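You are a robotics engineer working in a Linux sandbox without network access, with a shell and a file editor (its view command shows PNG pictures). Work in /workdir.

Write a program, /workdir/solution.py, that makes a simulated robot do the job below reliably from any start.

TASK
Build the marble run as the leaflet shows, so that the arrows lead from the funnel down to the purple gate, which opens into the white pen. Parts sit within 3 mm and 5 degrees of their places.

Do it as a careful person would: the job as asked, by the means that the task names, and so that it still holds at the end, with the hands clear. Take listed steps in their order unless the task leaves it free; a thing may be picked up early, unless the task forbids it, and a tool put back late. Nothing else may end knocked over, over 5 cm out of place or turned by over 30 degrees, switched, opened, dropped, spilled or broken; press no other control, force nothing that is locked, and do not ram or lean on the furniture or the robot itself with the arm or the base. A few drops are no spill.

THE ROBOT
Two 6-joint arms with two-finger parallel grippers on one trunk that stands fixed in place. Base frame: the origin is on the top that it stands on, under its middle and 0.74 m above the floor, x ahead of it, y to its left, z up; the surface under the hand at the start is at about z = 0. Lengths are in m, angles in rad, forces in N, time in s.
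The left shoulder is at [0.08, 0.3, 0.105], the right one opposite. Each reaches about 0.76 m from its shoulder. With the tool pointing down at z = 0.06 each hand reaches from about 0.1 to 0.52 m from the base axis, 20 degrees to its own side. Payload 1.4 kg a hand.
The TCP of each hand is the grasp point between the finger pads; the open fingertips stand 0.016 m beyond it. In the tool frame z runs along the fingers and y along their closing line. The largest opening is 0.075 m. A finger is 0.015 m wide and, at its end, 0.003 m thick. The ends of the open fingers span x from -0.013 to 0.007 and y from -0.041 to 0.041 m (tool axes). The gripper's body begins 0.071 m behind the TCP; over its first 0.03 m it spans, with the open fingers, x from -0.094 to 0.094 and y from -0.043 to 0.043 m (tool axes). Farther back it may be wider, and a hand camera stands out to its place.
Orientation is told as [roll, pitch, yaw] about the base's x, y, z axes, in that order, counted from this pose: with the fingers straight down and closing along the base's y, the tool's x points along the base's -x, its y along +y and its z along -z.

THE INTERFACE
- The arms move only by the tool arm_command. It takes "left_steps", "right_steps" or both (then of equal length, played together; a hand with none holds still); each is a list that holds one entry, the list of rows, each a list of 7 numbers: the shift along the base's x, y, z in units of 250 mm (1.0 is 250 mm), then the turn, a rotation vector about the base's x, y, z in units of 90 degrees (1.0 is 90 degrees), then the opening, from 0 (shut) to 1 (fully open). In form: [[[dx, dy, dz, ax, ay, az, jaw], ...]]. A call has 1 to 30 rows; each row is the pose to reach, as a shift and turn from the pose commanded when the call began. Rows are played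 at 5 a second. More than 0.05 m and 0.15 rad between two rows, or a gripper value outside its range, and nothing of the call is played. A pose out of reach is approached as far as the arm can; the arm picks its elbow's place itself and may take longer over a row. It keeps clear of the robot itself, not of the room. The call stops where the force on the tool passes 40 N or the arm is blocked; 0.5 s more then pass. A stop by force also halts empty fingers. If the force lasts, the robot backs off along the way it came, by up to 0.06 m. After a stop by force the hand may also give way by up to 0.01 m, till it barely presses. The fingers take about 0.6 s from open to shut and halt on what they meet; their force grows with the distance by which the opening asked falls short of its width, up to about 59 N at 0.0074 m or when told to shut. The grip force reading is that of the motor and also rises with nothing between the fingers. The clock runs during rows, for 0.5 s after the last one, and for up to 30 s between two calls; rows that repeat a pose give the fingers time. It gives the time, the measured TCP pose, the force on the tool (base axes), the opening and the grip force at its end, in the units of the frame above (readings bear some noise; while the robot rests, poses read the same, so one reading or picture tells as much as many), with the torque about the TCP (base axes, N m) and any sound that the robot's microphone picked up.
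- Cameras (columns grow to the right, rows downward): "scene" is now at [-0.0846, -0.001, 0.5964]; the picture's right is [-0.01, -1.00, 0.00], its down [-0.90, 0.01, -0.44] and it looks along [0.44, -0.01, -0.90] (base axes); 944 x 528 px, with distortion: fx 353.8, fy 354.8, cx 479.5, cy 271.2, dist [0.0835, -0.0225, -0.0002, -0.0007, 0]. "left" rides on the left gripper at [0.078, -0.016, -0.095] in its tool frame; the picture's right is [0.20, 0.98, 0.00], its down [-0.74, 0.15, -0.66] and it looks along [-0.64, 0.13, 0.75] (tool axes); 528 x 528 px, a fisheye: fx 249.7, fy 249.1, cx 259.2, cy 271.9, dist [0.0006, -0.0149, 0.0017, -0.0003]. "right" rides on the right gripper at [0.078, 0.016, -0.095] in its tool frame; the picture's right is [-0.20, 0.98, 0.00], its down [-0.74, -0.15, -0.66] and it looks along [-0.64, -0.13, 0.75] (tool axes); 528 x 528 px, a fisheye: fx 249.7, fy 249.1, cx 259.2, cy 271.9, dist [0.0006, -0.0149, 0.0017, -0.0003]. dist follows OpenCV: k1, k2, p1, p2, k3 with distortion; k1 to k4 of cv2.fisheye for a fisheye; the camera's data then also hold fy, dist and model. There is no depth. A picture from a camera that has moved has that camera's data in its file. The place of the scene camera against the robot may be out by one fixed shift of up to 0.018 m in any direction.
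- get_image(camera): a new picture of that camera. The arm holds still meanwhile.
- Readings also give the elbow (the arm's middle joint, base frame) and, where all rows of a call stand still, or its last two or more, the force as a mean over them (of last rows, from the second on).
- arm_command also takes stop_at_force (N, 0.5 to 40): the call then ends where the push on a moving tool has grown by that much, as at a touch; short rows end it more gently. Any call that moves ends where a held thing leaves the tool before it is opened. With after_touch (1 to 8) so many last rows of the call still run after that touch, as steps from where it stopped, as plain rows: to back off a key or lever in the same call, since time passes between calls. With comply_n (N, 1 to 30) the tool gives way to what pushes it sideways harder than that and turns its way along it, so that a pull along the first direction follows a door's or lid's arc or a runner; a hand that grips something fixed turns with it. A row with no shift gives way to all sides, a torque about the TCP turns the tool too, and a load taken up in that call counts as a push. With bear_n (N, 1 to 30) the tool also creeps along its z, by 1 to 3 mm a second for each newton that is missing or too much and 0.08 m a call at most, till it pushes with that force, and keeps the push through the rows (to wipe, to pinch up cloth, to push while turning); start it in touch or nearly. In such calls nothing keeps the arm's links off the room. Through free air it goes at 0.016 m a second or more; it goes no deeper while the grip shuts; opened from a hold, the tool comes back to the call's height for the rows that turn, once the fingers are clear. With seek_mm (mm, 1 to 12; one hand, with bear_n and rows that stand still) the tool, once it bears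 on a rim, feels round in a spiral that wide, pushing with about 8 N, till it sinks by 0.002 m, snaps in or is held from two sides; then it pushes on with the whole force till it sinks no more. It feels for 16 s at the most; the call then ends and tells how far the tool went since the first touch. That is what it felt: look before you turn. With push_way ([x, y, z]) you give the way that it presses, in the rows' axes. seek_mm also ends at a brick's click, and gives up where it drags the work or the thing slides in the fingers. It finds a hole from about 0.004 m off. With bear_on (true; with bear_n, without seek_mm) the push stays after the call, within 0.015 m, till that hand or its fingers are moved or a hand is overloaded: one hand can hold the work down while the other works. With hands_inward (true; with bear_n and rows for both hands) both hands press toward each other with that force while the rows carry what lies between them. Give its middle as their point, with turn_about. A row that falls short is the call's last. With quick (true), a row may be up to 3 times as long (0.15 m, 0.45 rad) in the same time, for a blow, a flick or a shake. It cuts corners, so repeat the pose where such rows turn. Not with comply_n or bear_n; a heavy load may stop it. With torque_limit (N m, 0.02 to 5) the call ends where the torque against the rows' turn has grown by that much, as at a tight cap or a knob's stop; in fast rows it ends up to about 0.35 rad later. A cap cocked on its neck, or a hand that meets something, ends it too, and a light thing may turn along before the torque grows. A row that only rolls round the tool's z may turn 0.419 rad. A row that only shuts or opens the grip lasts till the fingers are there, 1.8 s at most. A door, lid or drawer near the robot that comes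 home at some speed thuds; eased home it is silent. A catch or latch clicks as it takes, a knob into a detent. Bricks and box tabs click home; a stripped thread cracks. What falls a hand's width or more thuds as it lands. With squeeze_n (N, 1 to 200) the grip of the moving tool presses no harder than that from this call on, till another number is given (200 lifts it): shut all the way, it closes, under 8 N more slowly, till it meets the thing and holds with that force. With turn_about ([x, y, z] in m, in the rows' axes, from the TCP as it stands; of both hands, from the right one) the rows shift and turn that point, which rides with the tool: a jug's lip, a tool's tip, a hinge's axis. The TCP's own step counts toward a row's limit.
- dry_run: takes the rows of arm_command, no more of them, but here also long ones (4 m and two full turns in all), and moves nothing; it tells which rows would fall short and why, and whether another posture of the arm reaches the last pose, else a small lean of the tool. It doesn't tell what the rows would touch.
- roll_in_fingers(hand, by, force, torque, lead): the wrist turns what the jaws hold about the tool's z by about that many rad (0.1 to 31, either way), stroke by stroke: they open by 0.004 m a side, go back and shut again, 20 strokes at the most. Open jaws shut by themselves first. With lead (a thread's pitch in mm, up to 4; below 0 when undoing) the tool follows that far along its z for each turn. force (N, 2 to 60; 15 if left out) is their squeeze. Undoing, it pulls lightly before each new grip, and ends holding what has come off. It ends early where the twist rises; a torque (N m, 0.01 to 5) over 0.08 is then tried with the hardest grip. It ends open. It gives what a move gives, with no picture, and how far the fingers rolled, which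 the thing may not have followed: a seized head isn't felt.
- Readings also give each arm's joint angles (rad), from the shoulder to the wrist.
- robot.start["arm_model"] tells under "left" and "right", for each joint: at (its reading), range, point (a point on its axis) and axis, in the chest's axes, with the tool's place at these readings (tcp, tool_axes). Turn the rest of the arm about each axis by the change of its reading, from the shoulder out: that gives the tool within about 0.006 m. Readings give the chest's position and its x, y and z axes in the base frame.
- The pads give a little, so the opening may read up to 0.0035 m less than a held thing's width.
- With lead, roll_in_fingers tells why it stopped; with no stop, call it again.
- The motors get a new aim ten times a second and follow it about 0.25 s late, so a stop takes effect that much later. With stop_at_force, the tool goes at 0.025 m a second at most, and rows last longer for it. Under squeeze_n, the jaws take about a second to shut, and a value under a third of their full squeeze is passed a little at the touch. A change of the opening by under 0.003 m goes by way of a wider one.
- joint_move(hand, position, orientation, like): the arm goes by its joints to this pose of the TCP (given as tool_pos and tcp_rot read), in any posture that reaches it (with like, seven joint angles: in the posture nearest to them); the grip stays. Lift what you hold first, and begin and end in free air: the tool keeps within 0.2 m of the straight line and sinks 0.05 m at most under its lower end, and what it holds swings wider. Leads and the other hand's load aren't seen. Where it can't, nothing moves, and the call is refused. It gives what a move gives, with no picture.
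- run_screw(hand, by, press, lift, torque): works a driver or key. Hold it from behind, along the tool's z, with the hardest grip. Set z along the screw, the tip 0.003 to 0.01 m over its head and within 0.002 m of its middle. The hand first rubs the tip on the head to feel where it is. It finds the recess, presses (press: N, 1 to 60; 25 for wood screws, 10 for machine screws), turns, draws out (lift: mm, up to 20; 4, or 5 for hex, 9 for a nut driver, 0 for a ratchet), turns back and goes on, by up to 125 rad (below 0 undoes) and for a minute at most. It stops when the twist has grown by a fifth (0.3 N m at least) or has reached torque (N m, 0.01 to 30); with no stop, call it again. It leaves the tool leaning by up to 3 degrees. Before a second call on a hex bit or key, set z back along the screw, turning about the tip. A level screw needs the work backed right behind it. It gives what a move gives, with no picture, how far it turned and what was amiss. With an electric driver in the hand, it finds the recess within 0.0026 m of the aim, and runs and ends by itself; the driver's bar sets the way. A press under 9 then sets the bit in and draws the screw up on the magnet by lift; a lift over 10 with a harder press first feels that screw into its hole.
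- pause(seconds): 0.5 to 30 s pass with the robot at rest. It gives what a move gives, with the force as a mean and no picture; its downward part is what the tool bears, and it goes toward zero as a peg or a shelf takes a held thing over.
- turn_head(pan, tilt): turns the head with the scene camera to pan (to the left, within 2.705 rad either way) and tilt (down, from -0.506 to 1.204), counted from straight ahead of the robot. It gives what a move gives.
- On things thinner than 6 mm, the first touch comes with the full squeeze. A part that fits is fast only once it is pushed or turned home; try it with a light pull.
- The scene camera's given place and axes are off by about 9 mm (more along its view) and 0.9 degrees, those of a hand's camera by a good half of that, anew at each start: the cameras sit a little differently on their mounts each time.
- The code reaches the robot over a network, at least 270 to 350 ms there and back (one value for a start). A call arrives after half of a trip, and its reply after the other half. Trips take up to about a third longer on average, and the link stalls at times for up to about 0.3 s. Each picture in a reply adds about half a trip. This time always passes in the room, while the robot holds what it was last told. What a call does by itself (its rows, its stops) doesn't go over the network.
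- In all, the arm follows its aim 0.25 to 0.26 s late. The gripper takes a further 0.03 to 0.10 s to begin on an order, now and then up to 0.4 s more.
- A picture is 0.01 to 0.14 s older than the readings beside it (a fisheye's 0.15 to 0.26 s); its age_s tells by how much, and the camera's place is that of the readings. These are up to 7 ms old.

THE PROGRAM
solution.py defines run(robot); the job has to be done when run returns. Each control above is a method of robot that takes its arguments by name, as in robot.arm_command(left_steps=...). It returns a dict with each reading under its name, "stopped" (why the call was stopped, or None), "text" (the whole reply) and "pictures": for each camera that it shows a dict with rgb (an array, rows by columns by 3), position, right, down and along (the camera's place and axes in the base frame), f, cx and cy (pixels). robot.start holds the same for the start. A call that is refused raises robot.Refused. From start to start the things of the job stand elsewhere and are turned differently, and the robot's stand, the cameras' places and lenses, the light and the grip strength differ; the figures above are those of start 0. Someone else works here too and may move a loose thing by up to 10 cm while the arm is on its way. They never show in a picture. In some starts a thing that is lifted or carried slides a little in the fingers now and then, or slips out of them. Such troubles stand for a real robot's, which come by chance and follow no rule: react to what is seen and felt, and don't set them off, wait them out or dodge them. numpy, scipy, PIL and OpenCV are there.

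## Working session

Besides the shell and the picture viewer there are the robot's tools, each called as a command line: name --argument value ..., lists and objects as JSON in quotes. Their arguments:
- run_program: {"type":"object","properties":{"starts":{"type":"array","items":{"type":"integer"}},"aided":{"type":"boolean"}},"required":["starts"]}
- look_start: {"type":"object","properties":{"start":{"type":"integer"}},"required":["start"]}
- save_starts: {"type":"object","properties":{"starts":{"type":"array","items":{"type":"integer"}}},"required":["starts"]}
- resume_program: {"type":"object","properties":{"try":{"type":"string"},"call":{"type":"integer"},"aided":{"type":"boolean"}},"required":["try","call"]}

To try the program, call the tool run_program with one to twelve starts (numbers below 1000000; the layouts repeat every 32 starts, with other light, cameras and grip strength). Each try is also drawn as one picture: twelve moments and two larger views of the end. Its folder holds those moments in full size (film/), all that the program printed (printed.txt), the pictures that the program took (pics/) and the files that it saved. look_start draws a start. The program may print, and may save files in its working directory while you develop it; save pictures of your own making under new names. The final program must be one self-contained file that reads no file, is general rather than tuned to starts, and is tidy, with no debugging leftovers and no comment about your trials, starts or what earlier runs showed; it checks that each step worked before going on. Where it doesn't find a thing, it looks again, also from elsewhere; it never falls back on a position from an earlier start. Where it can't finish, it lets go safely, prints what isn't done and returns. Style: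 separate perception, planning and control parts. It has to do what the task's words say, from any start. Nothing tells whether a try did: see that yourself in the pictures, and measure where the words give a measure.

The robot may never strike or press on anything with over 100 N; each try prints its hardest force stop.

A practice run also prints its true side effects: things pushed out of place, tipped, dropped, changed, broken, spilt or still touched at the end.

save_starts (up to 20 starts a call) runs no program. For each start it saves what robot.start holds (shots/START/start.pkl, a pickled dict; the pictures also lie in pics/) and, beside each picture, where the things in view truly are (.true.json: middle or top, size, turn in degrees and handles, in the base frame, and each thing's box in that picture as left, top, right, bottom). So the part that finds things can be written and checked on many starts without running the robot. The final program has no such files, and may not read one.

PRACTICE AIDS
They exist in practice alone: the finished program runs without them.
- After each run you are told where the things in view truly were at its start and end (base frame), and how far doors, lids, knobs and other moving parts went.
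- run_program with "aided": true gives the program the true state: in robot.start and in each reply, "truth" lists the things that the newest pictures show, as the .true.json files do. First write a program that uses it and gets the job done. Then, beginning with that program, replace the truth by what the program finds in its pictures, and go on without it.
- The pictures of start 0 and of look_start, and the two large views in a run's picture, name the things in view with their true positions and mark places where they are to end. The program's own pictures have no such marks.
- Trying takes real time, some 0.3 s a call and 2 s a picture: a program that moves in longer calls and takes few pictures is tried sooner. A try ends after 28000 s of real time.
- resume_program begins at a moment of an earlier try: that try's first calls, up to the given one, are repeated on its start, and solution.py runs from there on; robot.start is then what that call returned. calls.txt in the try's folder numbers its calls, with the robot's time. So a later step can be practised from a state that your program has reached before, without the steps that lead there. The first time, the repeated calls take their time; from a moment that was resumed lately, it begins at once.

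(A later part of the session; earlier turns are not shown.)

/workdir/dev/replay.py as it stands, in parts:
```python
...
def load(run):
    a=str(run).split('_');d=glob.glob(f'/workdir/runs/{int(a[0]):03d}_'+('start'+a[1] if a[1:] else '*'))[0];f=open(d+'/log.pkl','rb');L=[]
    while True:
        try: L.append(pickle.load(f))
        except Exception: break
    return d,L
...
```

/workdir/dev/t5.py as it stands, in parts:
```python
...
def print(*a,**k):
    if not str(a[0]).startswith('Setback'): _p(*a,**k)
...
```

```bash
cd /workdir/dev; cat src/70_job.py; cat t5.py hook.py build.sh ed.py tile.py
```

```text
# ======================================================================================
# The job
# ======================================================================================

HOVER = SPIGOT + 7 * MM
SEATING_PUSH = -6.0 * UP
SEAT_SEARCH = MM * np.array([(0, 0, 0), (0, 0, 0)] + circle(1.6, 0)[::2])
GAP_TOLERANCE = 2.5 * MM
GATE_TOLERANCE = 2.5 * DEG
MAX_SETBACKS = 8

# Swing of each parked arm, then the head's pan and tilt; between them they show the whole table.
OUTLOOKS = ((0.0, 0.0, 1.0), (-0.5, 0.0, 1.0), (-0.5, 0.6, 1.0), (-0.5, -0.6, 1.0), (0.7, 0.0, 1.15))
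SCOUTED = ((0.2, 0.05), (0.4, 0.0), (0.5, 0.25), (0.35, 0.5), (0.1, 0.5))  # x, and y to the hand's side


class Job:
    def __init__(self, robot):
        self.robot = robot
        self.world = World(robot.start)
        self.planner = Planner(self.world)
        self.arms = {hand: Arm(robot, hand) for hand in self.world.hands.values()}
        self.slots = [Slot(PARTS[name], storey, pegs) for storey, step in enumerate(DESIGN) for name, pegs in step]
        self.calibrated = set()
        self.head = None
        self.attempt = None  # hand and pose of the last hold that was aimed at
        self.way_out = None  # hand, opening and run that lead off the part that the fingers are at

    # ---- looking ----

    def picture(self, camera):
        return self.world.take_in(camera, self.robot.get_image(camera=camera)["pictures"][camera])

    def look(self, hand):
        return self.world.fit(self.picture(hand.name))

    def scene(self, outlook):
        swing, *head = outlook
        for hand in self.arms:
            self.park(hand, swing * SIDE[hand.name])
        if head != self.head:
            self.robot.turn_head(pan=head[0], tilt=head[1])
            self.head = head
        return self.picture("scene")

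    def forget(self, thing):
        self.world.things.remove(thing)
        for slot in self.slots:
            if slot.part is thing:
                slot.part = None

    def disbelieve(self, thing):
        self.world.mirages.append((thing.kind, thing.pose[:3, 3]))
        self.forget(thing)
        raise Setback(f"the {thing.kind.name} is not to be seen where it was")

    def survey(self):
        """Brings the belief up to date with the table, looking from elsewhere for what is missing."""
        world = self.world
        for outlook in OUTLOOKS:
            sight = self.scene(outlook)
            if not world.things:
                world.table_y = table_edges(sight.picture, inverse(sight.camera.pose))
            else:
                world.fit(sight)
            for thing in [thing for thing in world.things if sight.denies(thing) and thing.kind in PARTS.values()]:
                print(f"The {thing.kind.name} is no longer where it was.")
                self.forget(thing)
            world.complete(sight)
            if not set(world.missing()) - {DISH}:
                break
        for hand in self.arms:
            self.park(hand)
        if not world.all_of(BOARD):
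            raise Setback("the board is not to be seen")
        for hand in self.arms:
            self.scout(hand)

    def scout(self, hand):
        """While a part is missing, looks for it with a hand's camera."""
        for x, y in SCOUTED:
            if not set(self.world.missing()) & set(PARTS.values()):
                break
            self.calibrate(hand)
            if sight := self.look_at(hand, np.array([x, y * SIDE[hand.name], 0]), 0.15):
                self.world.complete(sight)
        self.park(hand)

    def look_at(self, hand, point, distance, shunned=()):
        """Takes a look with a hand's camera, if possible not from the shunned places; None if there is no view."""
        margin = (15 if hand in self.calibrated else 45) * MM
        joints = self.planner.vantage(hand, point, distance, margin, shunned)
        path = None if joints is None else self.planner.route(hand, joints, FULL_OPENING)
        if path is None:
            return None
        self.arms[hand].set_opening(FULL_OPENING)
        self.arms[hand].follow(path)
        return self.look(hand)

    def calibrate(self, hand):
        """Learns where a hand truly is from a few looks at known things, before it comes near any."""
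        if hand not in self.calibrated:
            parts = sorted((thing for thing in self.world.things if thing.kind in PARTS.values()),
                           key=lambda thing: length(thing.pose[:2, 3] - [0.32, 0.2 * SIDE[hand.name]]))
            earlier = []
            for thing in parts[:1] + [self.world.board] + parts[1:3]:
                self.look_at(hand, thing.pose[:3, 3], 0.1, earlier)
                earlier.append(hand.camera.pose[:3, 3])
            self.calibrated.add(hand)

    def inspect(self, hand, thing, turn_doubt):
        """Looks at a chute or the gate from near by until it is sure which way it points."""
        point, earlier = thing.pose[:3, 3] + 20 * MM * UP, []
        for _ in range(6):
            if thing.heading_known and thing.doubt[5] < turn_doubt:
                break
            behind_spout = [point - thing.pose[:3, 0] + UP] * (2 if thing.votes.any() and len(thing.kind.sockets) == 1 else 0)
            thing.blur(NUDGE * (thing.parent is None))
            sight = self.look_at(hand, point, 0.06, earlier + behind_spout)
            if sight is None:
                break
            if sight.denies(thing):
                self.disbelieve(thing)
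            earlier.append(hand.camera.pose[:3, 3])
            self.world.judge_heading(sight, thing)
            self.world.fit(sight)
        thing.heading_known = True

    # ---- moving ----

    def travel(self, hand, joints, load=None):
        path = self.planner.route(hand, joints, max(hand.width, self.arms[hand].opening), load)
        if path is None:
            raise Setback(f"no free way for the {hand.name} arm")
        self.arms[hand].follow(path)

    def park(self, hand, swing=0.0):
        parked = PARKED + [swing, 0, 0, 0, 0, 0]
        if np.abs(hand.joints - parked).max() > 0.05:
            self.travel(hand, parked)
        self.arms[hand].get_in_step()

    def unfold(self):
        """Raises both arms from their start, out of the scene camera's view."""
        for hand, arm in self.arms.items():
            arm.get_in_step()
            for goal in (np.r_[hand.joints[0], PARKED[1:]], PARKED):
                arm.follow(np.linspace(hand.joints, goal, 2 + int(np.abs(goal - hand.joints).max() / 0.08))[1:])

    # ---- one carry ----

    def choose_hold(self, hand, thing, holds, width, on_tower):
        choice = self.planner.best_hold(hand, thing, holds, width, on_tower)
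        if choice is None:
            raise Setback(f"the {hand.name} hand has no room at the {thing.kind.name}")
        self.attempt = hand, choice[0]
        return choice

    def take(self, move):
        hand, thing, arm = move.hand, move.thing, self.arms[move.hand]
        hold, way = self.choose_hold(hand, thing, (thing.pose @ move.grasp)[None], move.width, False)
        arm.set_opening(way.opening(move.width))
        self.travel(hand, hand.solve(way.entry(hold)))
        thing.blur(NUDGE)
        for _ in range(3):
            if not self.look(hand).confirms(thing):
                self.disbelieve(thing)
            hold = thing.pose @ move.grasp
            if miss(hand.pose, way.entry(hold)) < 6 * MM:
                break
            arm.reach(way.entry(hold), 2 * MM)
        arm.reach(way.entry(hold), 3 * MM, tries=2)
        self.way_out = hand, arm.opening, way
        arm.reach(hold, 1.5 * MM)
        if miss(hand.pose, hold) > 5 * MM:
            raise Setback(f"the fingers did not get around the {thing.kind.name}")
        grasp = inverse(thing.pose) @ hand.pose
        arm.set_opening(0.0)
        if abs(hand.width - move.width + 1.5 * MM) > 3 * MM:
            raise Setback(f"the fingers did not close on the {thing.kind.name}")
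        local, yaw_doubt = inverse(grasp), thing.doubt[5]
        local[1, 3] = inverse(move.grasp)[1, 3]
        thing.attach(hand, local, IN_HAND)
        thing.blur(np.r_[0, 0, 0, 0, 0, yaw_doubt * (not thing.kind.round)], local[:3, :3])
        self.way_out = None
        arm.straight(shifted(hand.pose, way.lift(False)))
        self.check_load(hand, thing)

    def check_load(self, hand, thing, doubt=1.0):
        """Sees how a part lies in the fingers now."""
        thing.blur(doubt * IN_HAND)
        sight = self.picture(hand.name)
        if hand.width < 10 * MM:
            raise Setback(f"the {thing.kind.name} has slipped out of the fingers")
        self.world.follow_slide(sight, thing)
        if not self.world.fit(sight).confirms(thing):
            raise Setback(f"the {thing.kind.name} is not in the fingers as it should be")

    def seat_of(self, slot):
        """The pose in which a part sits on the spigots below its slot, as they really stand."""
        pose = self.world.board.pose @ slot.on_board
        if slot.storey == 0:
            return pose
        below = [next(other for other in self.slots if other.storey == slot.storey - 1 and peg in other.pegs)
                 for peg in slot.pegs]
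        spigots = np.array([carry(other.part.pose, np.array([[other.kind.sockets[other.pegs.index(peg)], 0, STOREY]]))[0]
                            for peg, other in zip(slot.pegs, below)])
        run = spigots[-1] - spigots[0]
        return upright(*spigots.mean(0), np.arctan2(run[1], run[0]) if len(spigots) > 1 else yaw_of(pose))

    def bring(self, move):
        """Carries the held part over its goal; gives the turn of a round part there, and the way."""
        hand, thing, on_tower = move.hand, move.thing, move.slot is not None
        goal = self.seat_of(move.slot) if on_tower else move.goal
        turns = upright(0, 0, 0, (yaw_of(move.goal) - yaw_of(goal) + AROUND) if thing.kind.round else np.zeros(1))
        hold, way = self.choose_hold(hand, thing, goal @ turns @ inverse(thing.local), move.width, on_tower)
        turn = inverse(goal) @ hold @ thing.local
        self.travel(hand, hand.solve(shifted(hold, way.lift(on_tower))), thing)
        self.check_load(hand, thing)
        return turn, way

    def put_down(self, move):
        hand, thing, arm = move.hand, move.thing, self.arms[move.hand]
        turn, way = self.bring(move)
        hold = move.goal @ turn @ inverse(thing.local)
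        arm.reach(shifted(hold, 5 * MM * UP), 2 * MM)
        arm.straight(hold, stride=4 * MM, push=-3.0 * UP)
        self.let_go(move, way, upright(*thing.pose[:2, 3], 0, yaw_of(thing.pose)))
        if not self.look(hand).confirms(thing):
            raise Setback(f"the {thing.kind.name} did not stay where it was put")

    def lower_on(self, move, turn, aside):
        """One try at putting the held part on its spigots; gives how far aside it came down if it meets a rim."""
        hand, thing, slot, arm = move.hand, move.thing, move.slot, self.arms[move.hand]

        def hold(height, aside=0.0):
            return shifted(self.seat_of(slot) @ turn, aside + height * UP) @ inverse(thing.local)

        for _ in range(3):
            arm.straight(hold(HOVER), stride=5 * MM)
            self.check_load(hand, thing, 0.5)
            if miss(hand.pose, hold(HOVER)) < 4 * MM:
                break
        arm.straight(hold(SPIGOT + 1.5 * MM, aside), hold(2 * MM, aside), stride=2.2 * MM)
        if self.gap_under(thing, slot) < 7 * MM:
            arm.straight(hold(0.0), stride=4 * MM, push=SEATING_PUSH)
        arm.relax()
        thing.blur(0.7 * IN_HAND)
        self.look(hand)
        if self.gap_under(thing, slot) < 4.5 * MM:
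            return None
        astray = (thing.pose[:3, 3] - self.seat_of(slot)[:3, 3] - aside) * [1, 1, 0]
        arm.straight(shifted(hand.pose, (hold(HOVER + 8 * MM) - hand.pose)[2, 3] * UP), stride=6 * MM)
        return astray

    def seat(self, move):
        turn, way = self.bring(move)
        trim = np.zeros(3)
        for aside in SEAT_SEARCH:
            astray = self.lower_on(move, turn, aside + trim)
            if astray is None:
                break
            trim = np.clip(0.5 * (trim - astray), -1.5 * MM, 1.5 * MM)
        else:
            raise Setback(f"the {move.thing.kind.name} would not go on to its spigot")
        self.let_go(move, way, self.settled(move.thing, move.slot))
        self.check_seat(move.hand, move.thing, move.slot)

    def gap_under(self, thing, slot):
        sockets = np.array([[x, 0, 0] for x in thing.kind.sockets])
        return (carry(thing.pose, sockets) - carry(self.seat_of(slot), sockets))[:, 2].max()

    def settled(self, thing, slot):
        """The pose of a part that sits fully on its spigots; on a single one it may have any turn."""
        seat = self.seat_of(slot)
        return seat if len(slot.pegs) == 2 else upright(*seat[:3, 3], yaw_of(thing.pose))

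    def let_go(self, move, way, pose):
        hand, arm = move.hand, self.arms[move.hand]
        arm.relax()
        move.thing.attach(None, pose, 1.5 * NUDGE)
        self.way_out = hand, way.opening(move.width), way
        self.back_off()

    def back_off(self):
        (hand, opening, way), self.way_out = self.way_out, None
        self.arms[hand].set_opening(opening)
        self.arms[hand].straight(way.entry(hand.pose))

    def check_seat(self, hand, thing, slot):
        """Measures how a part sits that has been let go; unless it sits right, it stays a loose one."""
        board, turnable = self.world.board, bool(thing.kind.headings) and len(slot.pegs) == 1

        def attach(sigma):
            thing.attach(board, inverse(board.pose) @ self.settled(thing, slot), sigma)

        try:
            attach(spread((0.7, 0.7, 2.0), (1.0, 1.0, 3.0 if turnable else 0.3)))
            board.blur(spread((0.5, 0.5, 0), (0, 0, 0.2)))
            if self.look(hand).denies(thing):
                raise Setback(f"the {thing.kind.name} did not stay in its place")
            if self.gap_under(thing, slot) > GAP_TOLERANCE:
                raise Setback(f"the {thing.kind.name} does not sit down fully")
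            if turnable:
                self.inspect(hand, thing, 0.8 * DEG)
                if abs(wrap(yaw_of(thing.pose) - yaw_of(board.pose @ slot.on_board))) > GATE_TOLERANCE:
                    raise Setback(f"the {thing.kind.name} is not turned right")
        except Setback:
            thing.attach(None, thing.pose, spread(1.0, 0.7))
            raise
        attach(spread(0.3, (0.3, 0.3, 1.0 if turnable else 0.15)))
        slot.part = thing

    def withdraw(self):
        """Gets both hands empty and away from the work, whatever they were doing."""
        if self.way_out:
            self.back_off()
        for thing in [thing for thing in self.world.things if isinstance(thing.parent, Hand)]:
            hand = thing.parent
            if hand.width < 10 * MM:
                self.forget(thing)
            else:
                self.put_down(self.planner.unloading(hand, thing))
        for hand in self.arms:
            self.park(hand)

    # ---- the whole ----

    def open_slots(self):
        """The unfilled slots of the lowest storey that has any."""
        empty = [slot for slot in self.slots if slot.part is None]
        return [slot for slot in empty if slot.storey == empty[0].storey]

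    def advance(self, slots):
        for thing in [thing for slot in slots for thing in self.world.all_of(slot.kind) if not thing.heading_known]:
            hand = min(self.arms, key=lambda hand: abs(length(thing.pose[:3, 3] - ARM_FOOT[hand.name]) - 0.3))
            self.calibrate(hand)
            return self.inspect(hand, thing, 3.0 * DEG)
        move = self.planner.next_move(slots)
        if move is None:
            raise Setback("no way to go on with the " + ", ".join(map(str, slots)))
        if move.hand not in self.calibrated:
            return self.calibrate(move.hand)
        self.take(move)
        if move.slot:
            self.seat(move)
        else:
            self.put_down(move)

    def run(self):
        self.unfold()
        setbacks = 0
        while setbacks < MAX_SETBACKS:
            try:
                self.withdraw()
                self.survey()
                if not self.open_slots():
                    return print("The marble run is built.")
                self.advance(self.open_slots())
            except (Setback, self.robot.Refused) as setback:
                print(f"Setback: {setback}.")
                self.planner.failures += [self.attempt] if self.attempt else []
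                setbacks += 1
            self.attempt = None
        print("Not done:", ", ".join(str(slot) for slot in self.slots if slot.part is None))


def run(robot):
    Job(robot).run()
"""t5.py RUN lo hi: timeline of arm moves, looks and setbacks"""
from replay import *
import builtins
run,lo,hi=sys.argv[1],int(sys.argv[2]),int(sys.argv[3]);D='-d' in sys.argv
r=Fake(run);job=Job(r);w=job.world;play=Arm._play
def who(): 
    f=[];k=2
    while len(f)<2:
        n=sys._getframe(k).f_code.co_name;k+=1
        if n not in('follow','straight','reach','look','p2','fit2','travel'): f.append(n)
        if n=='run': break
    return '/'.join(f)
def p2(self,aims):
    try: play(self,aims)
    finally:
        if r.i>=lo and r.i<=hi and '-l' not in sys.argv:
            h=self.hand;o=self.readings
            print(r.i,h.name[0],who(),len(aims),'P',h.pose[:3,3]/MM,'F',np.round(o[h.name+'_force']),'q',h.joints.round(2).tolist() if '-q' in sys.argv else '','w%.1f'%(h.width/MM),o['stopped'] or '',[l[:200] for l in o['text'].split('\n') if any(x in l for x in('sound','heard','reach','meet','thud'))] or '')
    if r.i>hi: raise End
Arm._play=p2
fit=World.fit
def fit2(self,s):
    if r.i>hi: raise End
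    fit(self,s)
    if r.i>=lo:
        cam=[k for k,v in w.cameras.items() if v is s.camera][0]
        if cam!='scene':
            near=sorted([t for t in s.shown if s.shown[t]>0],key=lambda t:length(t.pose[:3,3]-s.camera.parent.pose[:3,3]))[:2]
            e={t:(d,y) for t,d,y in errors(w,r.truth,near)}
            print(r.i,'  look',who(),' '.join(f"{t.kind.name[:3]}:{s.support[t]:.2f}/{s.shown[t]}"+(f"{e[t][0]}{e[t][1]:.0f}" if t in e else '') for t in near))
        else: print(r.i,'  scene',len(w.things),' '.join(f"{t.kind.name[:3]}:{s.support[t]:.2f}/{s.shown[t]}" for t in s.shown if s.support[t]<.5 and s.shown[t]>5))
        if D: cv2.imwrite(f'/workdir/v/r{r.i}.jpg',draw(w,s,2))
    return s
World.fit=fit2
nm=Planner.next_move
def nm2(self,slots):
    m=nm(self,slots)
    if r.i>=lo and m: print(r.i,'MOVE',m.hand.name,m.thing.kind.name,m.thing.pose[:3,3]/MM,'->',m.slot or m.goal[:3,3]/MM,'tilt %.0f cost %.1f'%(np.arctan2(m.grasp[2,0],m.grasp[2,2])/DEG,m.cost))
    return m
Planner.next_move=nm2
si=Setback.__init__
def si2(self,*a): si(self,*a);builtins.print(r.i,'SETBACK',*a)
Setback.__init__=si2
_p=print
def print(*a,**k):
    if not str(a[0]).startswith('Setback'): _p(*a,**k)
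np.set_printoptions(precision=1)
try: job.run()
except End as e: print('end',e)


# ---- development hook ----
import pickle as _pk, time as _tm, traceback as _tb
_run=run
class _Rec:
    def __init__(s,r): s._r=r;s.start=r.start;s.Refused=r.Refused;s._f=open('log.pkl','wb');s._n=0;s._put('start',{},r.start)
    def _put(s,name,k,out):
        o=dict(out)
        if 'pictures' in o: o['pictures']={c:{a:b for a,b in p.items() if a!='rgb'} for c,p in o['pictures'].items()}
        _pk.dump((name,k,o),s._f);s._f.flush()
    def __getattr__(s,name):
        def call(**k):
            try: out=getattr(s._r,name)(**k)
            except s.Refused as e: s._put(name,k,{'refused':str(e)});raise
            s._put(name,k,out);return out
        return call
def run(robot):
    try: _run(_Rec(robot))
    except Exception: print(_tb.format_exc()[-900:])
    print('cpu',round(_tm.process_time()))
cd /workdir/dev; cat src/*.py > ../solution.py; [ "$1" = final ] || cat hook.py >> ../solution.py; python3 -c "import ast;ast.parse(open('/workdir/solution.py').read())"; wc -l ../solution.py
def sub(p,*pairs):
    p='/workdir/dev/src/'+[f for f in __import__('os').listdir('/workdir/dev/src') if f.startswith(p)][0];s=open(p).read()
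    for a,b in zip(pairs[::2],pairs[1::2]):
        if isinstance(a,tuple):
            i=s.index(a[0]);j=s.index(a[1],i) if a[1] else len(s);s=s[:i]+b+s[j:]
        else:
            assert a in s,a
            s=s.replace(a,b)
    open(p,'w').write(s)
import sys,cv2,numpy as np
# tile.py size cols n...
size,cols=int(sys.argv[1]),int(sys.argv[2]);ims=[]
for n in sys.argv[3:]:
    c=n.endswith('c');n=n.rstrip('c');im=cv2.imread(n if '/' in n else f'/workdir/v/r{n}.jpg');h,w=im.shape[:2]
    if '/pics/' in n and h==w: im=im[::-1,::-1]
    if c: im=im[h//5:h*4//5,w//5:w*4//5]
    im=cv2.resize(im,(size,size*h//w),interpolation=cv2.INTER_AREA if size<im.shape[1] else cv2.INTER_CUBIC);cv2.putText(im,n.split('/')[-1],(4,18),0,.6,(0,255,255),2);ims.append(im)
H=max(i.shape[0] for i in ims);ims=[np.pad(i,((0,H-i.shape[0]),(0,0),(0,0))) for i in ims]
while len(ims)%cols: ims.append(ims[0]*0)
cv2.imwrite('/workdir/v/a.jpg',np.vstack([np.hstack(ims[i:i+cols]) for i in range(0,len(ims),cols)]))
```

```bash
cd /workdir/dev; cp -r src src_run19; cat replay.py; ls ../runs/019_start24 ../runs/019_start24/film; cat ../runs/019_start24/printed.txt | head -30; (time python3 t5.py 19_24 999 999) 2>&1 | tail -20
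```

```text
"""replay.py RUN [first last] [-d]: runs the current code on a try's recorded replies."""
from lib import *
class End(BaseException): pass
def load(run):
    a=str(run).split('_');d=glob.glob(f'/workdir/runs/{int(a[0]):03d}_'+('start'+a[1] if a[1:] else '*'))[0];f=open(d+'/log.pkl','rb');L=[]
    while True:
        try: L.append(pickle.load(f))
        except Exception: break
    return d,L
class Fake:
    class Refused(Exception): pass
    def __init__(s,run):
        s.d,s.L=load(run);s.i=0;s.files=sorted(f for f in glob.glob(s.d+'/pics/*.png') if '/000_' not in f)
        s.start=s.L[0][2];s.truth=s.start.get('truth')
        for c,p in s.start['pictures'].items(): p['rgb']=cv2.imread(f'{s.d}/pics/000_{c}.png')[...,::-1]
    def __getattr__(s,name):
        def call(**k):
            s.i+=1
            if s.i>=len(s.L): raise End('log ends')
            n,kk,o=s.L[s.i]
            if n!=name or k.get('camera')!=kk.get('camera'): raise End(f'diverges at {s.i}: {name} vs {n}')
            if 'refused' in o: raise s.Refused(o['refused'])
            if n=='get_image': o=dict(o);o['pictures']={k['camera']:dict(o['pictures'][k['camera']],rgb=cv2.imread(s.files.pop(0))[...,::-1])}
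            s.truth=o.get('truth',s.truth);s.out=o
            return o
        return call
def errors(w,truth,things):
    out=[]
    for t in things:
        c=[x for x in truth or [] if NAMES.get(x['name']) is t.kind]
        if not c or t.kind is LEAFLET: continue
        mid=carry(t.pose,t.kind.shape.middle[None])[0];x=min(c,key=lambda x:length(mid-x['centre']));d=(mid-x['centre'])/MM
        if length(d)<40: out.append((t,d,wrap(yaw_of(t.pose)-x['yaw']*DEG)/DEG))
    return out
if __name__=='__main__':
    a=[x for x in sys.argv[1:] if x[0]!='-'];r=Fake(a[0]);lo,hi=(int(a[1]),int(a[2])) if len(a)>2 else (0,9999);job=Job(r);w=job.world
    fit=World.fit
    def fit2(self,sight):
        if r.i>hi: raise End('done')
        t0=time.time();fit(self,sight)
        if r.i>=lo:
            cam=[k for k,v in w.cameras.items() if v is sight.camera][0];who=sys._getframe(2).f_code.co_name
            E=errors(w,r.truth,[t for t in w.things if sight.shown.get(t,0)>12])
            near=sorted([t for t in sight.shown if sight.shown[t]>12],key=lambda t:length(t.pose[:3,3]-(sight.camera.parent.pose if cam!='scene' else sight.camera.pose)[:3,3]))
            e={t:(d,y) for t,d,y in E}
            txt=' '.join(f"{t.kind.name[:3]}:{sight.support[t]:.2f}"+(f"{e[t][0].round(1)}"+(f"{e[t][1]:.0f}" if not t.kind.round else '') if t in e else '') for t in near[:2 if cam!='scene' else 0])
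            weak=' '.join(f"{t.kind.name[:3]}:{sight.support[t]:.2f}" for t in near[2 if cam!='scene' else 0:] if sight.support[t]<.55)
            print(r.i,cam[0],who[:9],txt,'| n',len(near),'err',np.mean([d for _,d,_ in E],0).round(1) if E else '',('weak '+weak) if weak else '')
            if '-d' in sys.argv: cv2.imwrite(f'/workdir/v/r{r.i}.jpg',draw(w,sight,2))
        return sight
    World.fit=fit2
    jh=World.judge_heading
    def jh2(self,s,t):
        m=jh(self,s,t)
        if r.i>=lo: print('   heading',t.kind.name,round(m),t.heading_known,(t.doubt[5]/DEG).round(1))
        return m
    World.judge_heading=jh2
    try: job.run()
    except End as e: print(e)
    except Setback as e: print('Setback',r.i,e)
../runs/019_start24:
calls.txt
film
film.png
log.pkl
pics
printed.txt
solution.py

../runs/019_start24/film:
00_0s.png
01_90s.png
02_189s.png
03_384s.png
04_581s.png
05_749s.png
06_816s.png
07_937s.png
08_959s.png
09_1006s.png
10_1076s.png
11_1097s.png
The funnel is no longer where it was.
Setback: the funnel is not to be seen where it was.
Setback: no way to go on with the funnel on B in storey 6.
Setback: no way to go on with the funnel on B in storey 6.
The funnel is no longer where it was.
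Setback: the funnel is not to be seen where it was.
Setback: no way to go on with the funnel on B in storey 6.
Setback: no way to go on with the funnel on B in storey 6.
Setback: no way to go on with the funnel on B in storey 6.
Setback: no way to go on with the funnel on B in storey 6.
Not done: funnel on B in storey 6
cpu 185
485 SETBACK no way to go on with the funnel on B in storey 6
Setback: no way to go on with the funnel on B in storey 6.
486 SETBACK no way to go on with the funnel on B in storey 6
Setback: no way to go on with the funnel on B in storey 6.
The funnel is no longer where it was.
507 SETBACK the funnel is not to be seen where it was
Setback: the funnel is not to be seen where it was.
539 SETBACK no way to go on with the funnel on B in storey 6
Setback: no way to go on with the funnel on B in storey 6.
541 SETBACK no way to go on with the funnel on B in storey 6
Setback: no way to go on with the funnel on B in storey 6.
542 SETBACK no way to go on with the funnel on B in storey 6
Setback: no way to go on with the funnel on B in storey 6.
543 SETBACK no way to go on with the funnel on B in storey 6
Setback: no way to go on with the funnel on B in storey 6.
Not done: funnel on B in storey 6

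real	2m44.623s
user	2m44.942s
sys	0m0.617s
```

```bash
cd /workdir/dev; (time python3 t5.py 19_11 999 999) 2>&1 | tail -20
```

```text
Setback: the fingers did not close on the gate.
119 SETBACK the fingers did not close on the gate
Setback: the fingers did not close on the gate.
129 SETBACK the fingers did not close on the gate
Setback: the fingers did not close on the gate.
139 SETBACK the fingers did not close on the gate
Setback: the fingers did not close on the gate.
150 SETBACK the fingers did not close on the gate
Setback: the fingers did not close on the gate.
162 SETBACK the fingers did not close on the gate
Setback: the fingers did not close on the gate.
176 SETBACK the fingers did not close on the gate
Setback: the fingers did not close on the gate.
233 SETBACK the gate is not turned right
Setback: the gate is not turned right.
Not done: gate on C in storey 1, blue chute on B-C in storey 2, tube on A in storey 2, green chute on A-B in storey 3, tube on C in storey 3, yellow chute on C-A in storey 4, tube on B in storey 4, red chute on B-C in storey 5, tube on A in storey 5, roof on A in storey 6, roof on C in storey 6, funnel on B in storey 6

real	1m46.764s
user	1m45.811s
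sys	0m0.694s
```

```bash
cd /workdir/dev; python3 - <<'E'
from replay import *
d,L=load('19_24')
last=None
for i,(n,k,o) in enumerate(L):
    for t in o.get('truth') or []:
        if 'funnel' in t['name']:
            c=np.array(t['centre'])
            if last is None or np.abs(c-last).max()>0.001: print(i,n,k.get('camera'),t, o.get('time'));last=c
E
```

```text
0 start None {'name': 'marble funnel', 'centre': [0.311, -0.387, 0.021], 'size': [0.059, 0.059, 0.042], 'yaw': -88.0, 'tilt': 0, 'foot_top_z': [0.0, 0.042]} 0.0
365 arm_command None {'name': 'marble funnel', 'centre': [0.303, -0.39, 0.029], 'size': [0.059, 0.059, 0.042], 'yaw': -85.0, 'tilt': 30, 'foot_top_z': [-0.01, 0.068]} 705.2
367 arm_command None {'name': 'marble funnel', 'centre': [0.284, -0.382, 0.026], 'size': [0.059, 0.059, 0.042], 'yaw': -104.0, 'tilt': 77, 'foot_top_z': [-0.019, 0.071]} 707.4
373 arm_command None {'name': 'marble funnel', 'centre': [0.293, -0.382, 0.026], 'size': [0.059, 0.059, 0.042], 'yaw': -141.0, 'tilt': 77, 'foot_top_z': [-0.019, 0.071]} 720.5
```

View /workdir/runs/019_start24/film.png

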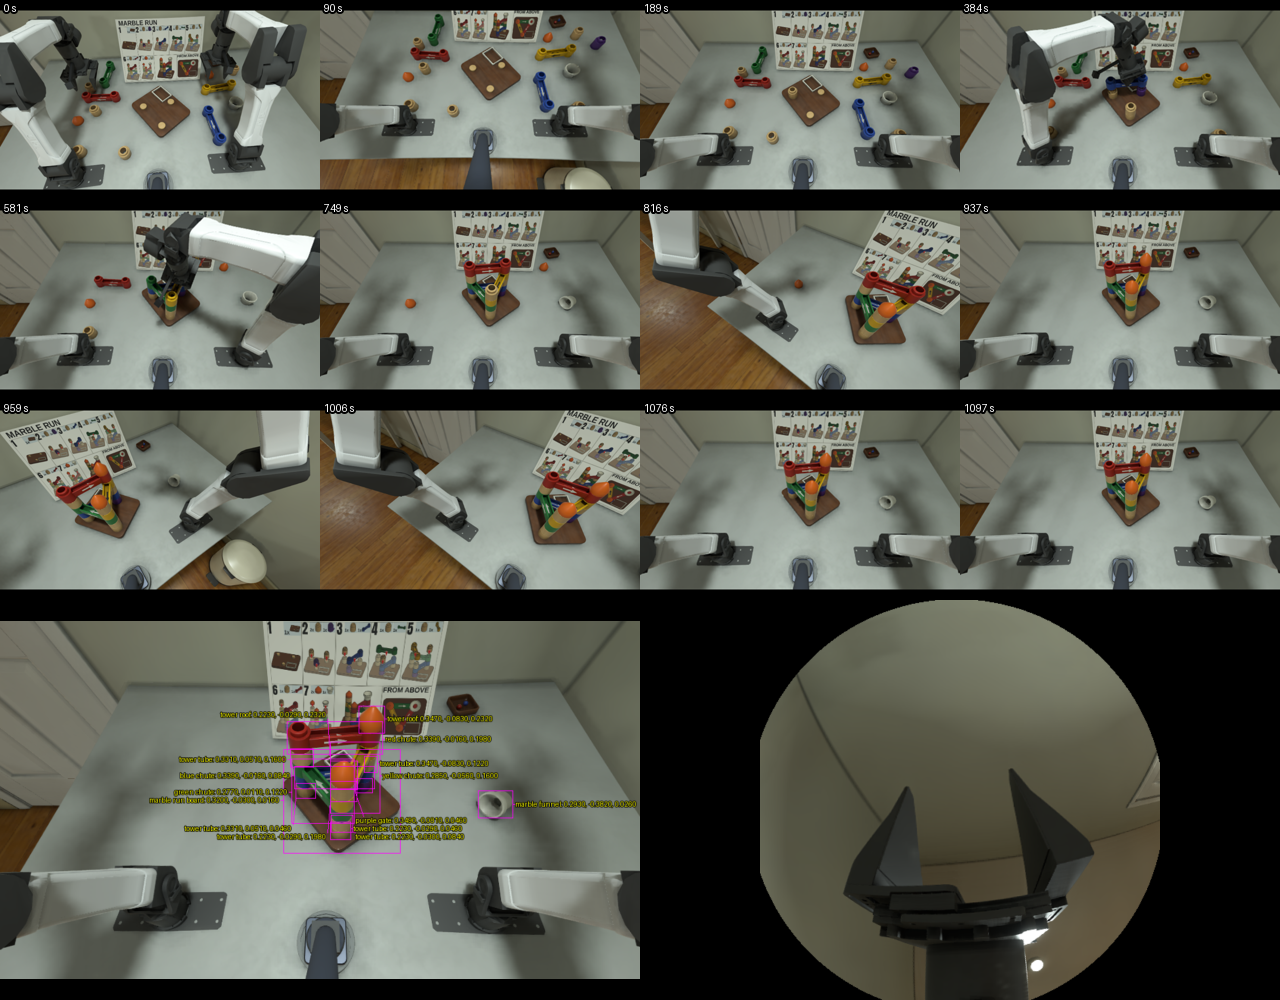

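```bash
cd /workdir/dev; python3 t5.py 19_24 355 376 -d 2>&1 | cut -c1-220
```

```text
355 l lower_on/seat 4 P [341.1 -11.9 194.4] F [-1.  0.  3.] q  w27.3  
356 l relax/lower_on 2 P [340.9 -12.3 195.5] F [ 0. -2.  2.] q  w27.3  
357   look lower_on/seat red:0.77/217[ 2.2  0.5 -0.7]0 tub:0.80/81[ 2.8  0.4 -0.7]-2
358 l relax/let_go 2 P [340.4 -12.6 195.8] F [ 2. -2.  3.] q  w27.3  
359 l set_opening/back_off 1 P [340.4 -12.6 195.8] F [ 2. -2.  2.] q  w58.2  
360 l back_off/let_go 6 P [337.3  25.9 239.2] F [ 3. -2.  0.] q  w58.2  
361   look check_seat/seat red:0.89/297[ 2.1  0.8 -0.9]0 tub:0.86/71[ 2.9  0.6 -0.7]-3
362 l park/withdraw 18 P [304.4 300.2 600.9] F [1. 0. 1.] q  w58.2  
363   scene 17 
363 MOVE right tube [ 137.8 -373.8    0. ] -> tube on A in storey 5 tilt -40 cost 7.9
364 r set_opening/take 1 P [ 314.4 -301.2  589.2] F [ 0. -0.  2.] q  w74.2  
365 r take/advance 24 P [ 155.7 -362.8   50.7] F [-1.  0.  2.] q  w74.1  
366   look take/advance tub:0.87/165[-0.7 -0.6 -0.6]66 fun:0.40/9[ 7.9  3.1 -8. ]85
367 r take/advance 4 P [ 139.5 -371.6   30.3] F [1. 1. 1.] q  w74.2  
368 r take/advance 2 P [ 139.6 -371.6   29.5] F [1. 0. 1.] q  w74.2  
369 r take/advance 2 P [ 140. -372.   30.] F [ 0.  0. -0.] q  w74.2  
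370 r set_opening/take 1 P [ 140.1 -372.5   30.1] F [ 1. -0. -2.] q  w42.8  
371 r take/advance 3 P [ 141.1 -372.7   44.9] F [-0.  0. -2.] q  w42.8  
372   look check_load/take tub:0.78/181[-0.   0.5  1.4]66 fun:0.09/71[26.9 -4.9 -5. ]104
373 r bring/seat 28 P [225.8 -34.1 218.5] F [ 0. -1.  1.] q  w42.8  
374   look check_load/bring tub:0.80/180[ 1.7  1.1 -0.3]67 yel:0.83/12[ 1.5  1.2 -0.8]-1
375 r lower_on/seat 2 P [225.3 -32.6 217.8] F [ 0. -1.  0.] q  w42.8  
376   look check_load/lower_on tub:0.80/180[2.2 0.6 0.3]66 yel:0.91/11[ 1.4  1.1 -0.8]-1
end 
```

```bash
cd /workdir/dev; python3 t5.py 19_11 85 122 -d 2>&1 | cut -c1-220
```

```text
85 r take/advance 2 P [ 154.6 -190.6   87.1] F [0. 0. 0.] q  w73.5  
86 r take/advance 5 P [ 164.2 -188.7   28.2] F [-1.  1.  0.] q  w73.5  
87 r take/advance 2 P [ 164.  -187.8   29.3] F [ 3. -0.  0.] q  w73.5  
88 r take/advance 2 P [ 163.2 -187.8   27.7] F [-0.  0.  0.] q  w73.5  
89 r set_opening/take 1 P [ 163.1 -187.8   27.2] F [-1. -1.  2.] q  w42.4  
90 r take/advance 5 P [ 162.5 -189.5   80.2] F [ 0.  0. -2.] q  w42.4  
91   look check_load/take tub:0.82/164[ 4.4 -0.3  0.1]99 gat:0.69/136[11.   0.4 -0.6]164
92 r bring/seat 8 P [ 373.1 -203.1   81.5] F [-3.  0. -2.] q  w42.4  
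93   look check_load/bring tub:0.84/149[ 3.7 -0.1 -0.2]100 boa:0.92/212[ 4.3 -1.   0. ]-0
94 r lower_on/seat 4 P [ 375.9 -202.4   67.2] F [-0. -0.  1.] q  w42.4  
95   look check_load/lower_on tub:0.84/148[ 4.7 -0.1  0.2]100 boa:0.96/206[ 4.3 -1.   0. ]-0
96 r lower_on/seat 9 P [ 376.9 -202.3   50.7] F [1. 1. 2.] q  w42.4  
97 r lower_on/seat 4 P [ 376.7 -202.2   47.9] F [-3.  0.  6.] q  w42.4  
98 r relax/lower_on 2 P [ 376.9 -202.1   48.4] F [-2. -0.  0.] q  w42.4  
99   look lower_on/seat tub:0.83/163[ 4.8 -0.2 -0.9]100 boa:0.97/179[ 4.3 -1.   0. ]-0
100 r relax/let_go 2 P [ 376.6 -202.5   48.3] F [-0. -1. -0.] q  w42.4  
101 r set_opening/back_off 1 P [ 376.6 -202.5   48.3] F [ 0.  0. -0.] q  w73.6  
102 r back_off/let_go 5 P [ 366.2 -205.1  105.5] F [ 2. -0. -2.] q  w73.6  
103   look check_seat/seat tub:0.97/161[ 4.5 -0.4 -1. ]100 boa:0.90/205[ 4.3 -1.   0. ]-0
104 r park/withdraw 16 P [ 304.9 -301.1  596.9] F [ 0. -0.  1.] q  w73.6  
105   scene 17 
105 MOVE right gate [ 158.5 -333.6    0. ] -> [ 120. -120.    0.] tilt -20 cost 10.5
106 r take/advance 20 P [ 164.5 -344.4   70. ] F [0. 0. 0.] q  w73.6  
107   look take/advance gat:0.84/154[10.9 -0.  -0.6]164 tub:0.81/116[ 4.1 -1.4 -0.6]-109
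108 r take/advance 3 P [ 158.1 -334.5   43.6] F [-1. -1.  1.] q  w73.6  
109 r set_opening/take 1 P [ 158.3 -333.9   43.2] F [ 1. -1.  2.] q  w37.2  
109 SETBACK the fingers did not close on the gate
Setback: the fingers did not close on the gate.
110 r set_opening/back_off 1 P [ 158.4 -333.8   43.2] F [ 1. -0.  0.] q  w74.4  
111 r back_off/withdraw 3 P [ 162.2 -341.7   69. ] F [ 1.  1. -2.] q  w74.4  
112 r park/withdraw 21 P [ 304.9 -298.5  599.1] F [-0. -2. -2.] q  w74.4  
113   scene 17 
113 MOVE right gate [ 158.2 -334.     0. ] -> [ 120. -120.    0.] tilt -30 cost 13.1
114 r take/advance 22 P [ 168.3 -348.1   66.6] F [-0. -0.  2.] q  w74.4  
115   look take/advance gat:0.85/163[10.6  0.4 -0.6]152 tub:0.84/116[ 4.  -1.6 -0.6]-109
116 r take/advance 2 P [ 164.2 -348.3   66.5] F [ 2. -1. -2.] q  w74.4  
117   look take/advance gat:0.83/163[10.6  0.4 -0.6]152 tub:0.89/99[ 4.  -1.6 -0.6]-109
118 r take/advance 3 P [ 155.7 -335.7   44.3] F [ 0. -2.  0.] q  w74.4  
119 r set_opening/take 1 P [ 155.7 -334.7   44.3] F [1. 0. 1.] q  w37.2  
119 SETBACK the fingers did not close on the gate
Setback: the fingers did not close on the gate.
120 r set_opening/back_off 1 P [ 155.7 -334.6   44.3] F [ 1. -1.  1.] q  w74.3  
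121 r back_off/withdraw 3 P [ 162.4 -344.7   67.6] F [-1.  2. -1.] q  w74.3  
122 r park/withdraw 22 P [ 306.6 -301.4  595.1] F [ 0. -1. -1.] q  w74.3  
end 
```

```bash
cd /workdir/dev; python3 tile.py 640 2 107 115; cp ../v/a.jpg ../v/b.jpg; python3 tile.py 640 2 366 372; python3 - <<'E'
from replay import *
d,L=load('19_24')
for i in (365,367):
    n,k,o=L[i]; print(o['right_joint angles'],o['right_elbow'],o['right_tool_pos'],o['right_tcp_rot'],o['text'][:300])
d,L=load('19_11')
print([t for t in L[0][2]['truth'] if 'gate' in t['name']])
E
```

```text
[0.026, 0.145, 0.0, 2.323, 1.29, 1.878, -0.347] [0.118, -0.2987, 0.3685] [0.1538, -0.3622, 0.0502] [-0.045, 0.679, 0.458] time: 705.2
left_tool_pos: [0.3129, 0.3011, 0.5931]
left_tcp_rot: [3.122, -1.386, -3.115]
left_force: [-0.7, 1.8, 0.3]
left_ft_torque: [-0.01, 0.08, -0.01]
left_grip_width: 0.0582
left_grasp_force: 0.0
left_joint angles: [0.002, -0.353, 0.0, 0.915, 0.824, 1.578, -0.005]
left_elbow: [-0.0108, 0.2991,
[-0.019, 0.154, 0.0, 2.424, 1.182, 1.904, -0.386] [0.1201, -0.3017, 0.3658] [0.1363, -0.3717, 0.0307] [-0.039, 0.691, 0.459] time: 707.4
left_tool_pos: [0.3129, 0.3011, 0.5931]
left_tcp_rot: [3.122, -1.386, -3.115]
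left_force: [0.4, 0.4, 0.7]
left_ft_torque: [-0.02, 0.05, -0.02]
left_grip_width: 0.0582
left_grasp_force: 0.0
left_joint angles: [0.002, -0.353, 0.0, 0.915, 0.824, 1.58, -0.005]
left_elbow: [-0.0108, 0.2991, 0
[{'name': 'purple gate', 'centre': [0.151, -0.334, 0.025], 'size': [0.051, 0.044, 0.049], 'yaw': -165.0, 'tilt': 0, 'foot_top_z': [0.0, 0.049]}]
```

View /workdir/v/a.jpg

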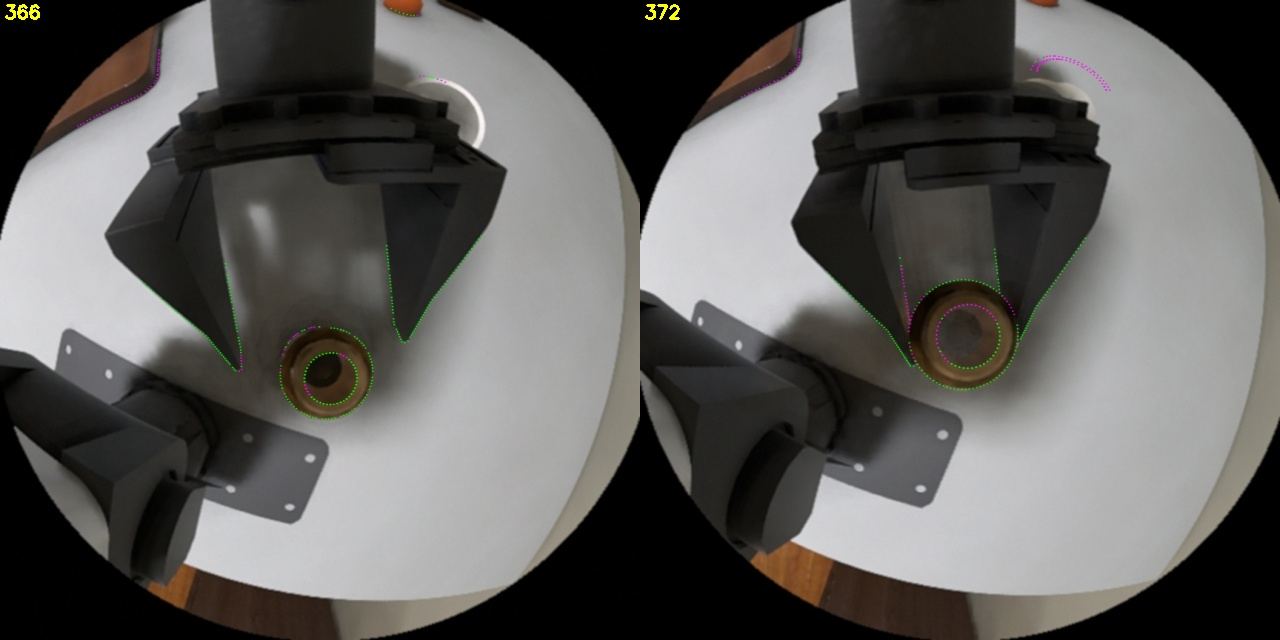

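View /workdir/v/b.jpg

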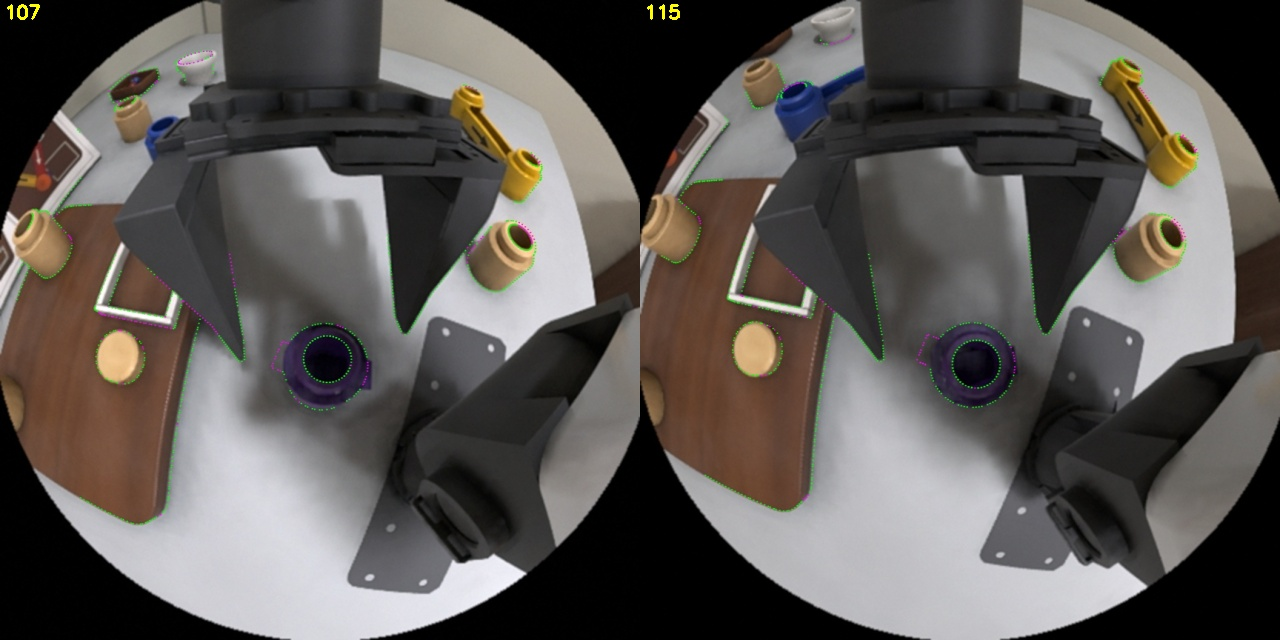

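```bash
cd /workdir/dev; python3 replay.py 19_11 10 62 -d 2>&1 | cut -c1-200
```

```text
11 s run  | n 13 err [-12.3   1.1  -0.5] 
13 s run  | n 10 err [-0.4 -4.  -0.5] 
15 s run  | n 13 err [ 1.1 -4.1 -0.5] 
15 s survey  | n 13 err [ 1.  -4.3 -0.5] 
19 s run  | n 13 err [ 0.4 -5.  -0.5] 
19 s survey  | n 13 err [ 0.3 -5.  -0.5] 
23 l look_at red:0.97[ 2.  -1.7 -0.6]0 tub:0.87[ 1.6 -1.  -0.6] | n 5 err [ 2.1 -1.9 -0.5] 
25 l look_at tub:0.89[ 3.4 -1.6 -0.6] boa:0.60[ 4.2 -2.8 -0. ]0 | n 7 err [ 4.5 -1.6 -0.5] 
27 l look_at tub:0.97[ 2.7 -0.2 -0.6] red:0.91[ 2.8 -0.9 -0.6]0 | n 7 err [ 3.2 -1.1 -0.4] weak fun:0.54
29 l look_at tub:0.96[ 2.  -1.1 -0.6] roo:0.64[ 3.  -0.5 -0.8] | n 4 err [ 2.7 -1.  -0.5] 
31 l look_at roo:0.77[ 2.8 -0.5 -0.8] tub:0.89[ 1.8 -1.3 -0.6] | n 6 err [ 2.4 -0.7 -0.5] weak boa:0.54
33 l look_at red:0.92[ 2.1 -0.6 -0.6]0 gre:0.84[ 1.9 -0.1 -0.6]180 | n 9 err [ 3.5 -0.5 -0.5] 
35 l look_at tub:0.98[ 1.8  0.1 -0.6] red:0.98[ 2.  -0.6 -0.6]0 | n 3 err [ 1.9 -0.2 -0.6] 
37 l look_at  | n 0 err  
39 l look_at  | n 0 err  
42 r look_at tub:0.93[ 4.  -0.6 -0.6] tub:0.96[ 3.7 -1.  -0.6] | n 10 err [ 4.9 -0.5 -0.5] 
44 r look_at boa:0.83[ 4.4 -1.7  0. ]0 gat:0.28[10.8 -0.3 -0.6]164 | n 8 err [ 4.6 -0.9 -0.5] 
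46 r look_at tub:0.94[ 3.3 -1.  -0.6] tub:0.97[ 3.5 -0.6 -0.6] | n 5 err [ 3.3 -0.7 -0.5] 
48 r look_at tub:0.95[ 3.3 -0.7 -0.6] tub:1.00[ 3.6 -0.3 -0.6] | n 5 err [ 3.5 -0.6 -0.5] 
50 r look_at red:0.82[ 2.8 -0.  -0.6]0 gre:0.92[ 2.9  0.7 -0.6]180 | n 5 err [ 3.1 -0.1 -0.5] 
52 r look_at boa:0.86[ 4.6 -1.1 -0. ]0 tub:0.88[ 4.   0.2 -0.6] | n 5 err [ 4.5 -0.2 -0.4] 
54 r look_at blu:0.93[ 5.1 -0.5 -0.6]-0 tub:0.77[ 4.1  0.1 -0.6] | n 4 err [ 4.9 -0.4 -0.3] 
56 r look_at gat:0.83[11.2  0.3 -0.6]164 blu:0.89[ 5.4 -0.4 -0.6]-0 | n 5 err [ 6.6 -0.1 -0.4] 
56 r scout tub:0.90[ 4.6 -1.1 -0.6] gat:0.82[11.3  0.4 -0.6]164 | n 7 err [ 6.  -0.2 -0.4] 
59 s run  | n 13 err [ 4.5 -0.2 -0.5] 
61 r take tub:0.96[ 3.6 -0.8 -0.6] tub:0.99[ 3.8 -0.2 -0.6] | n 5 err [ 3.8 -0.6 -0.5] 
done
```

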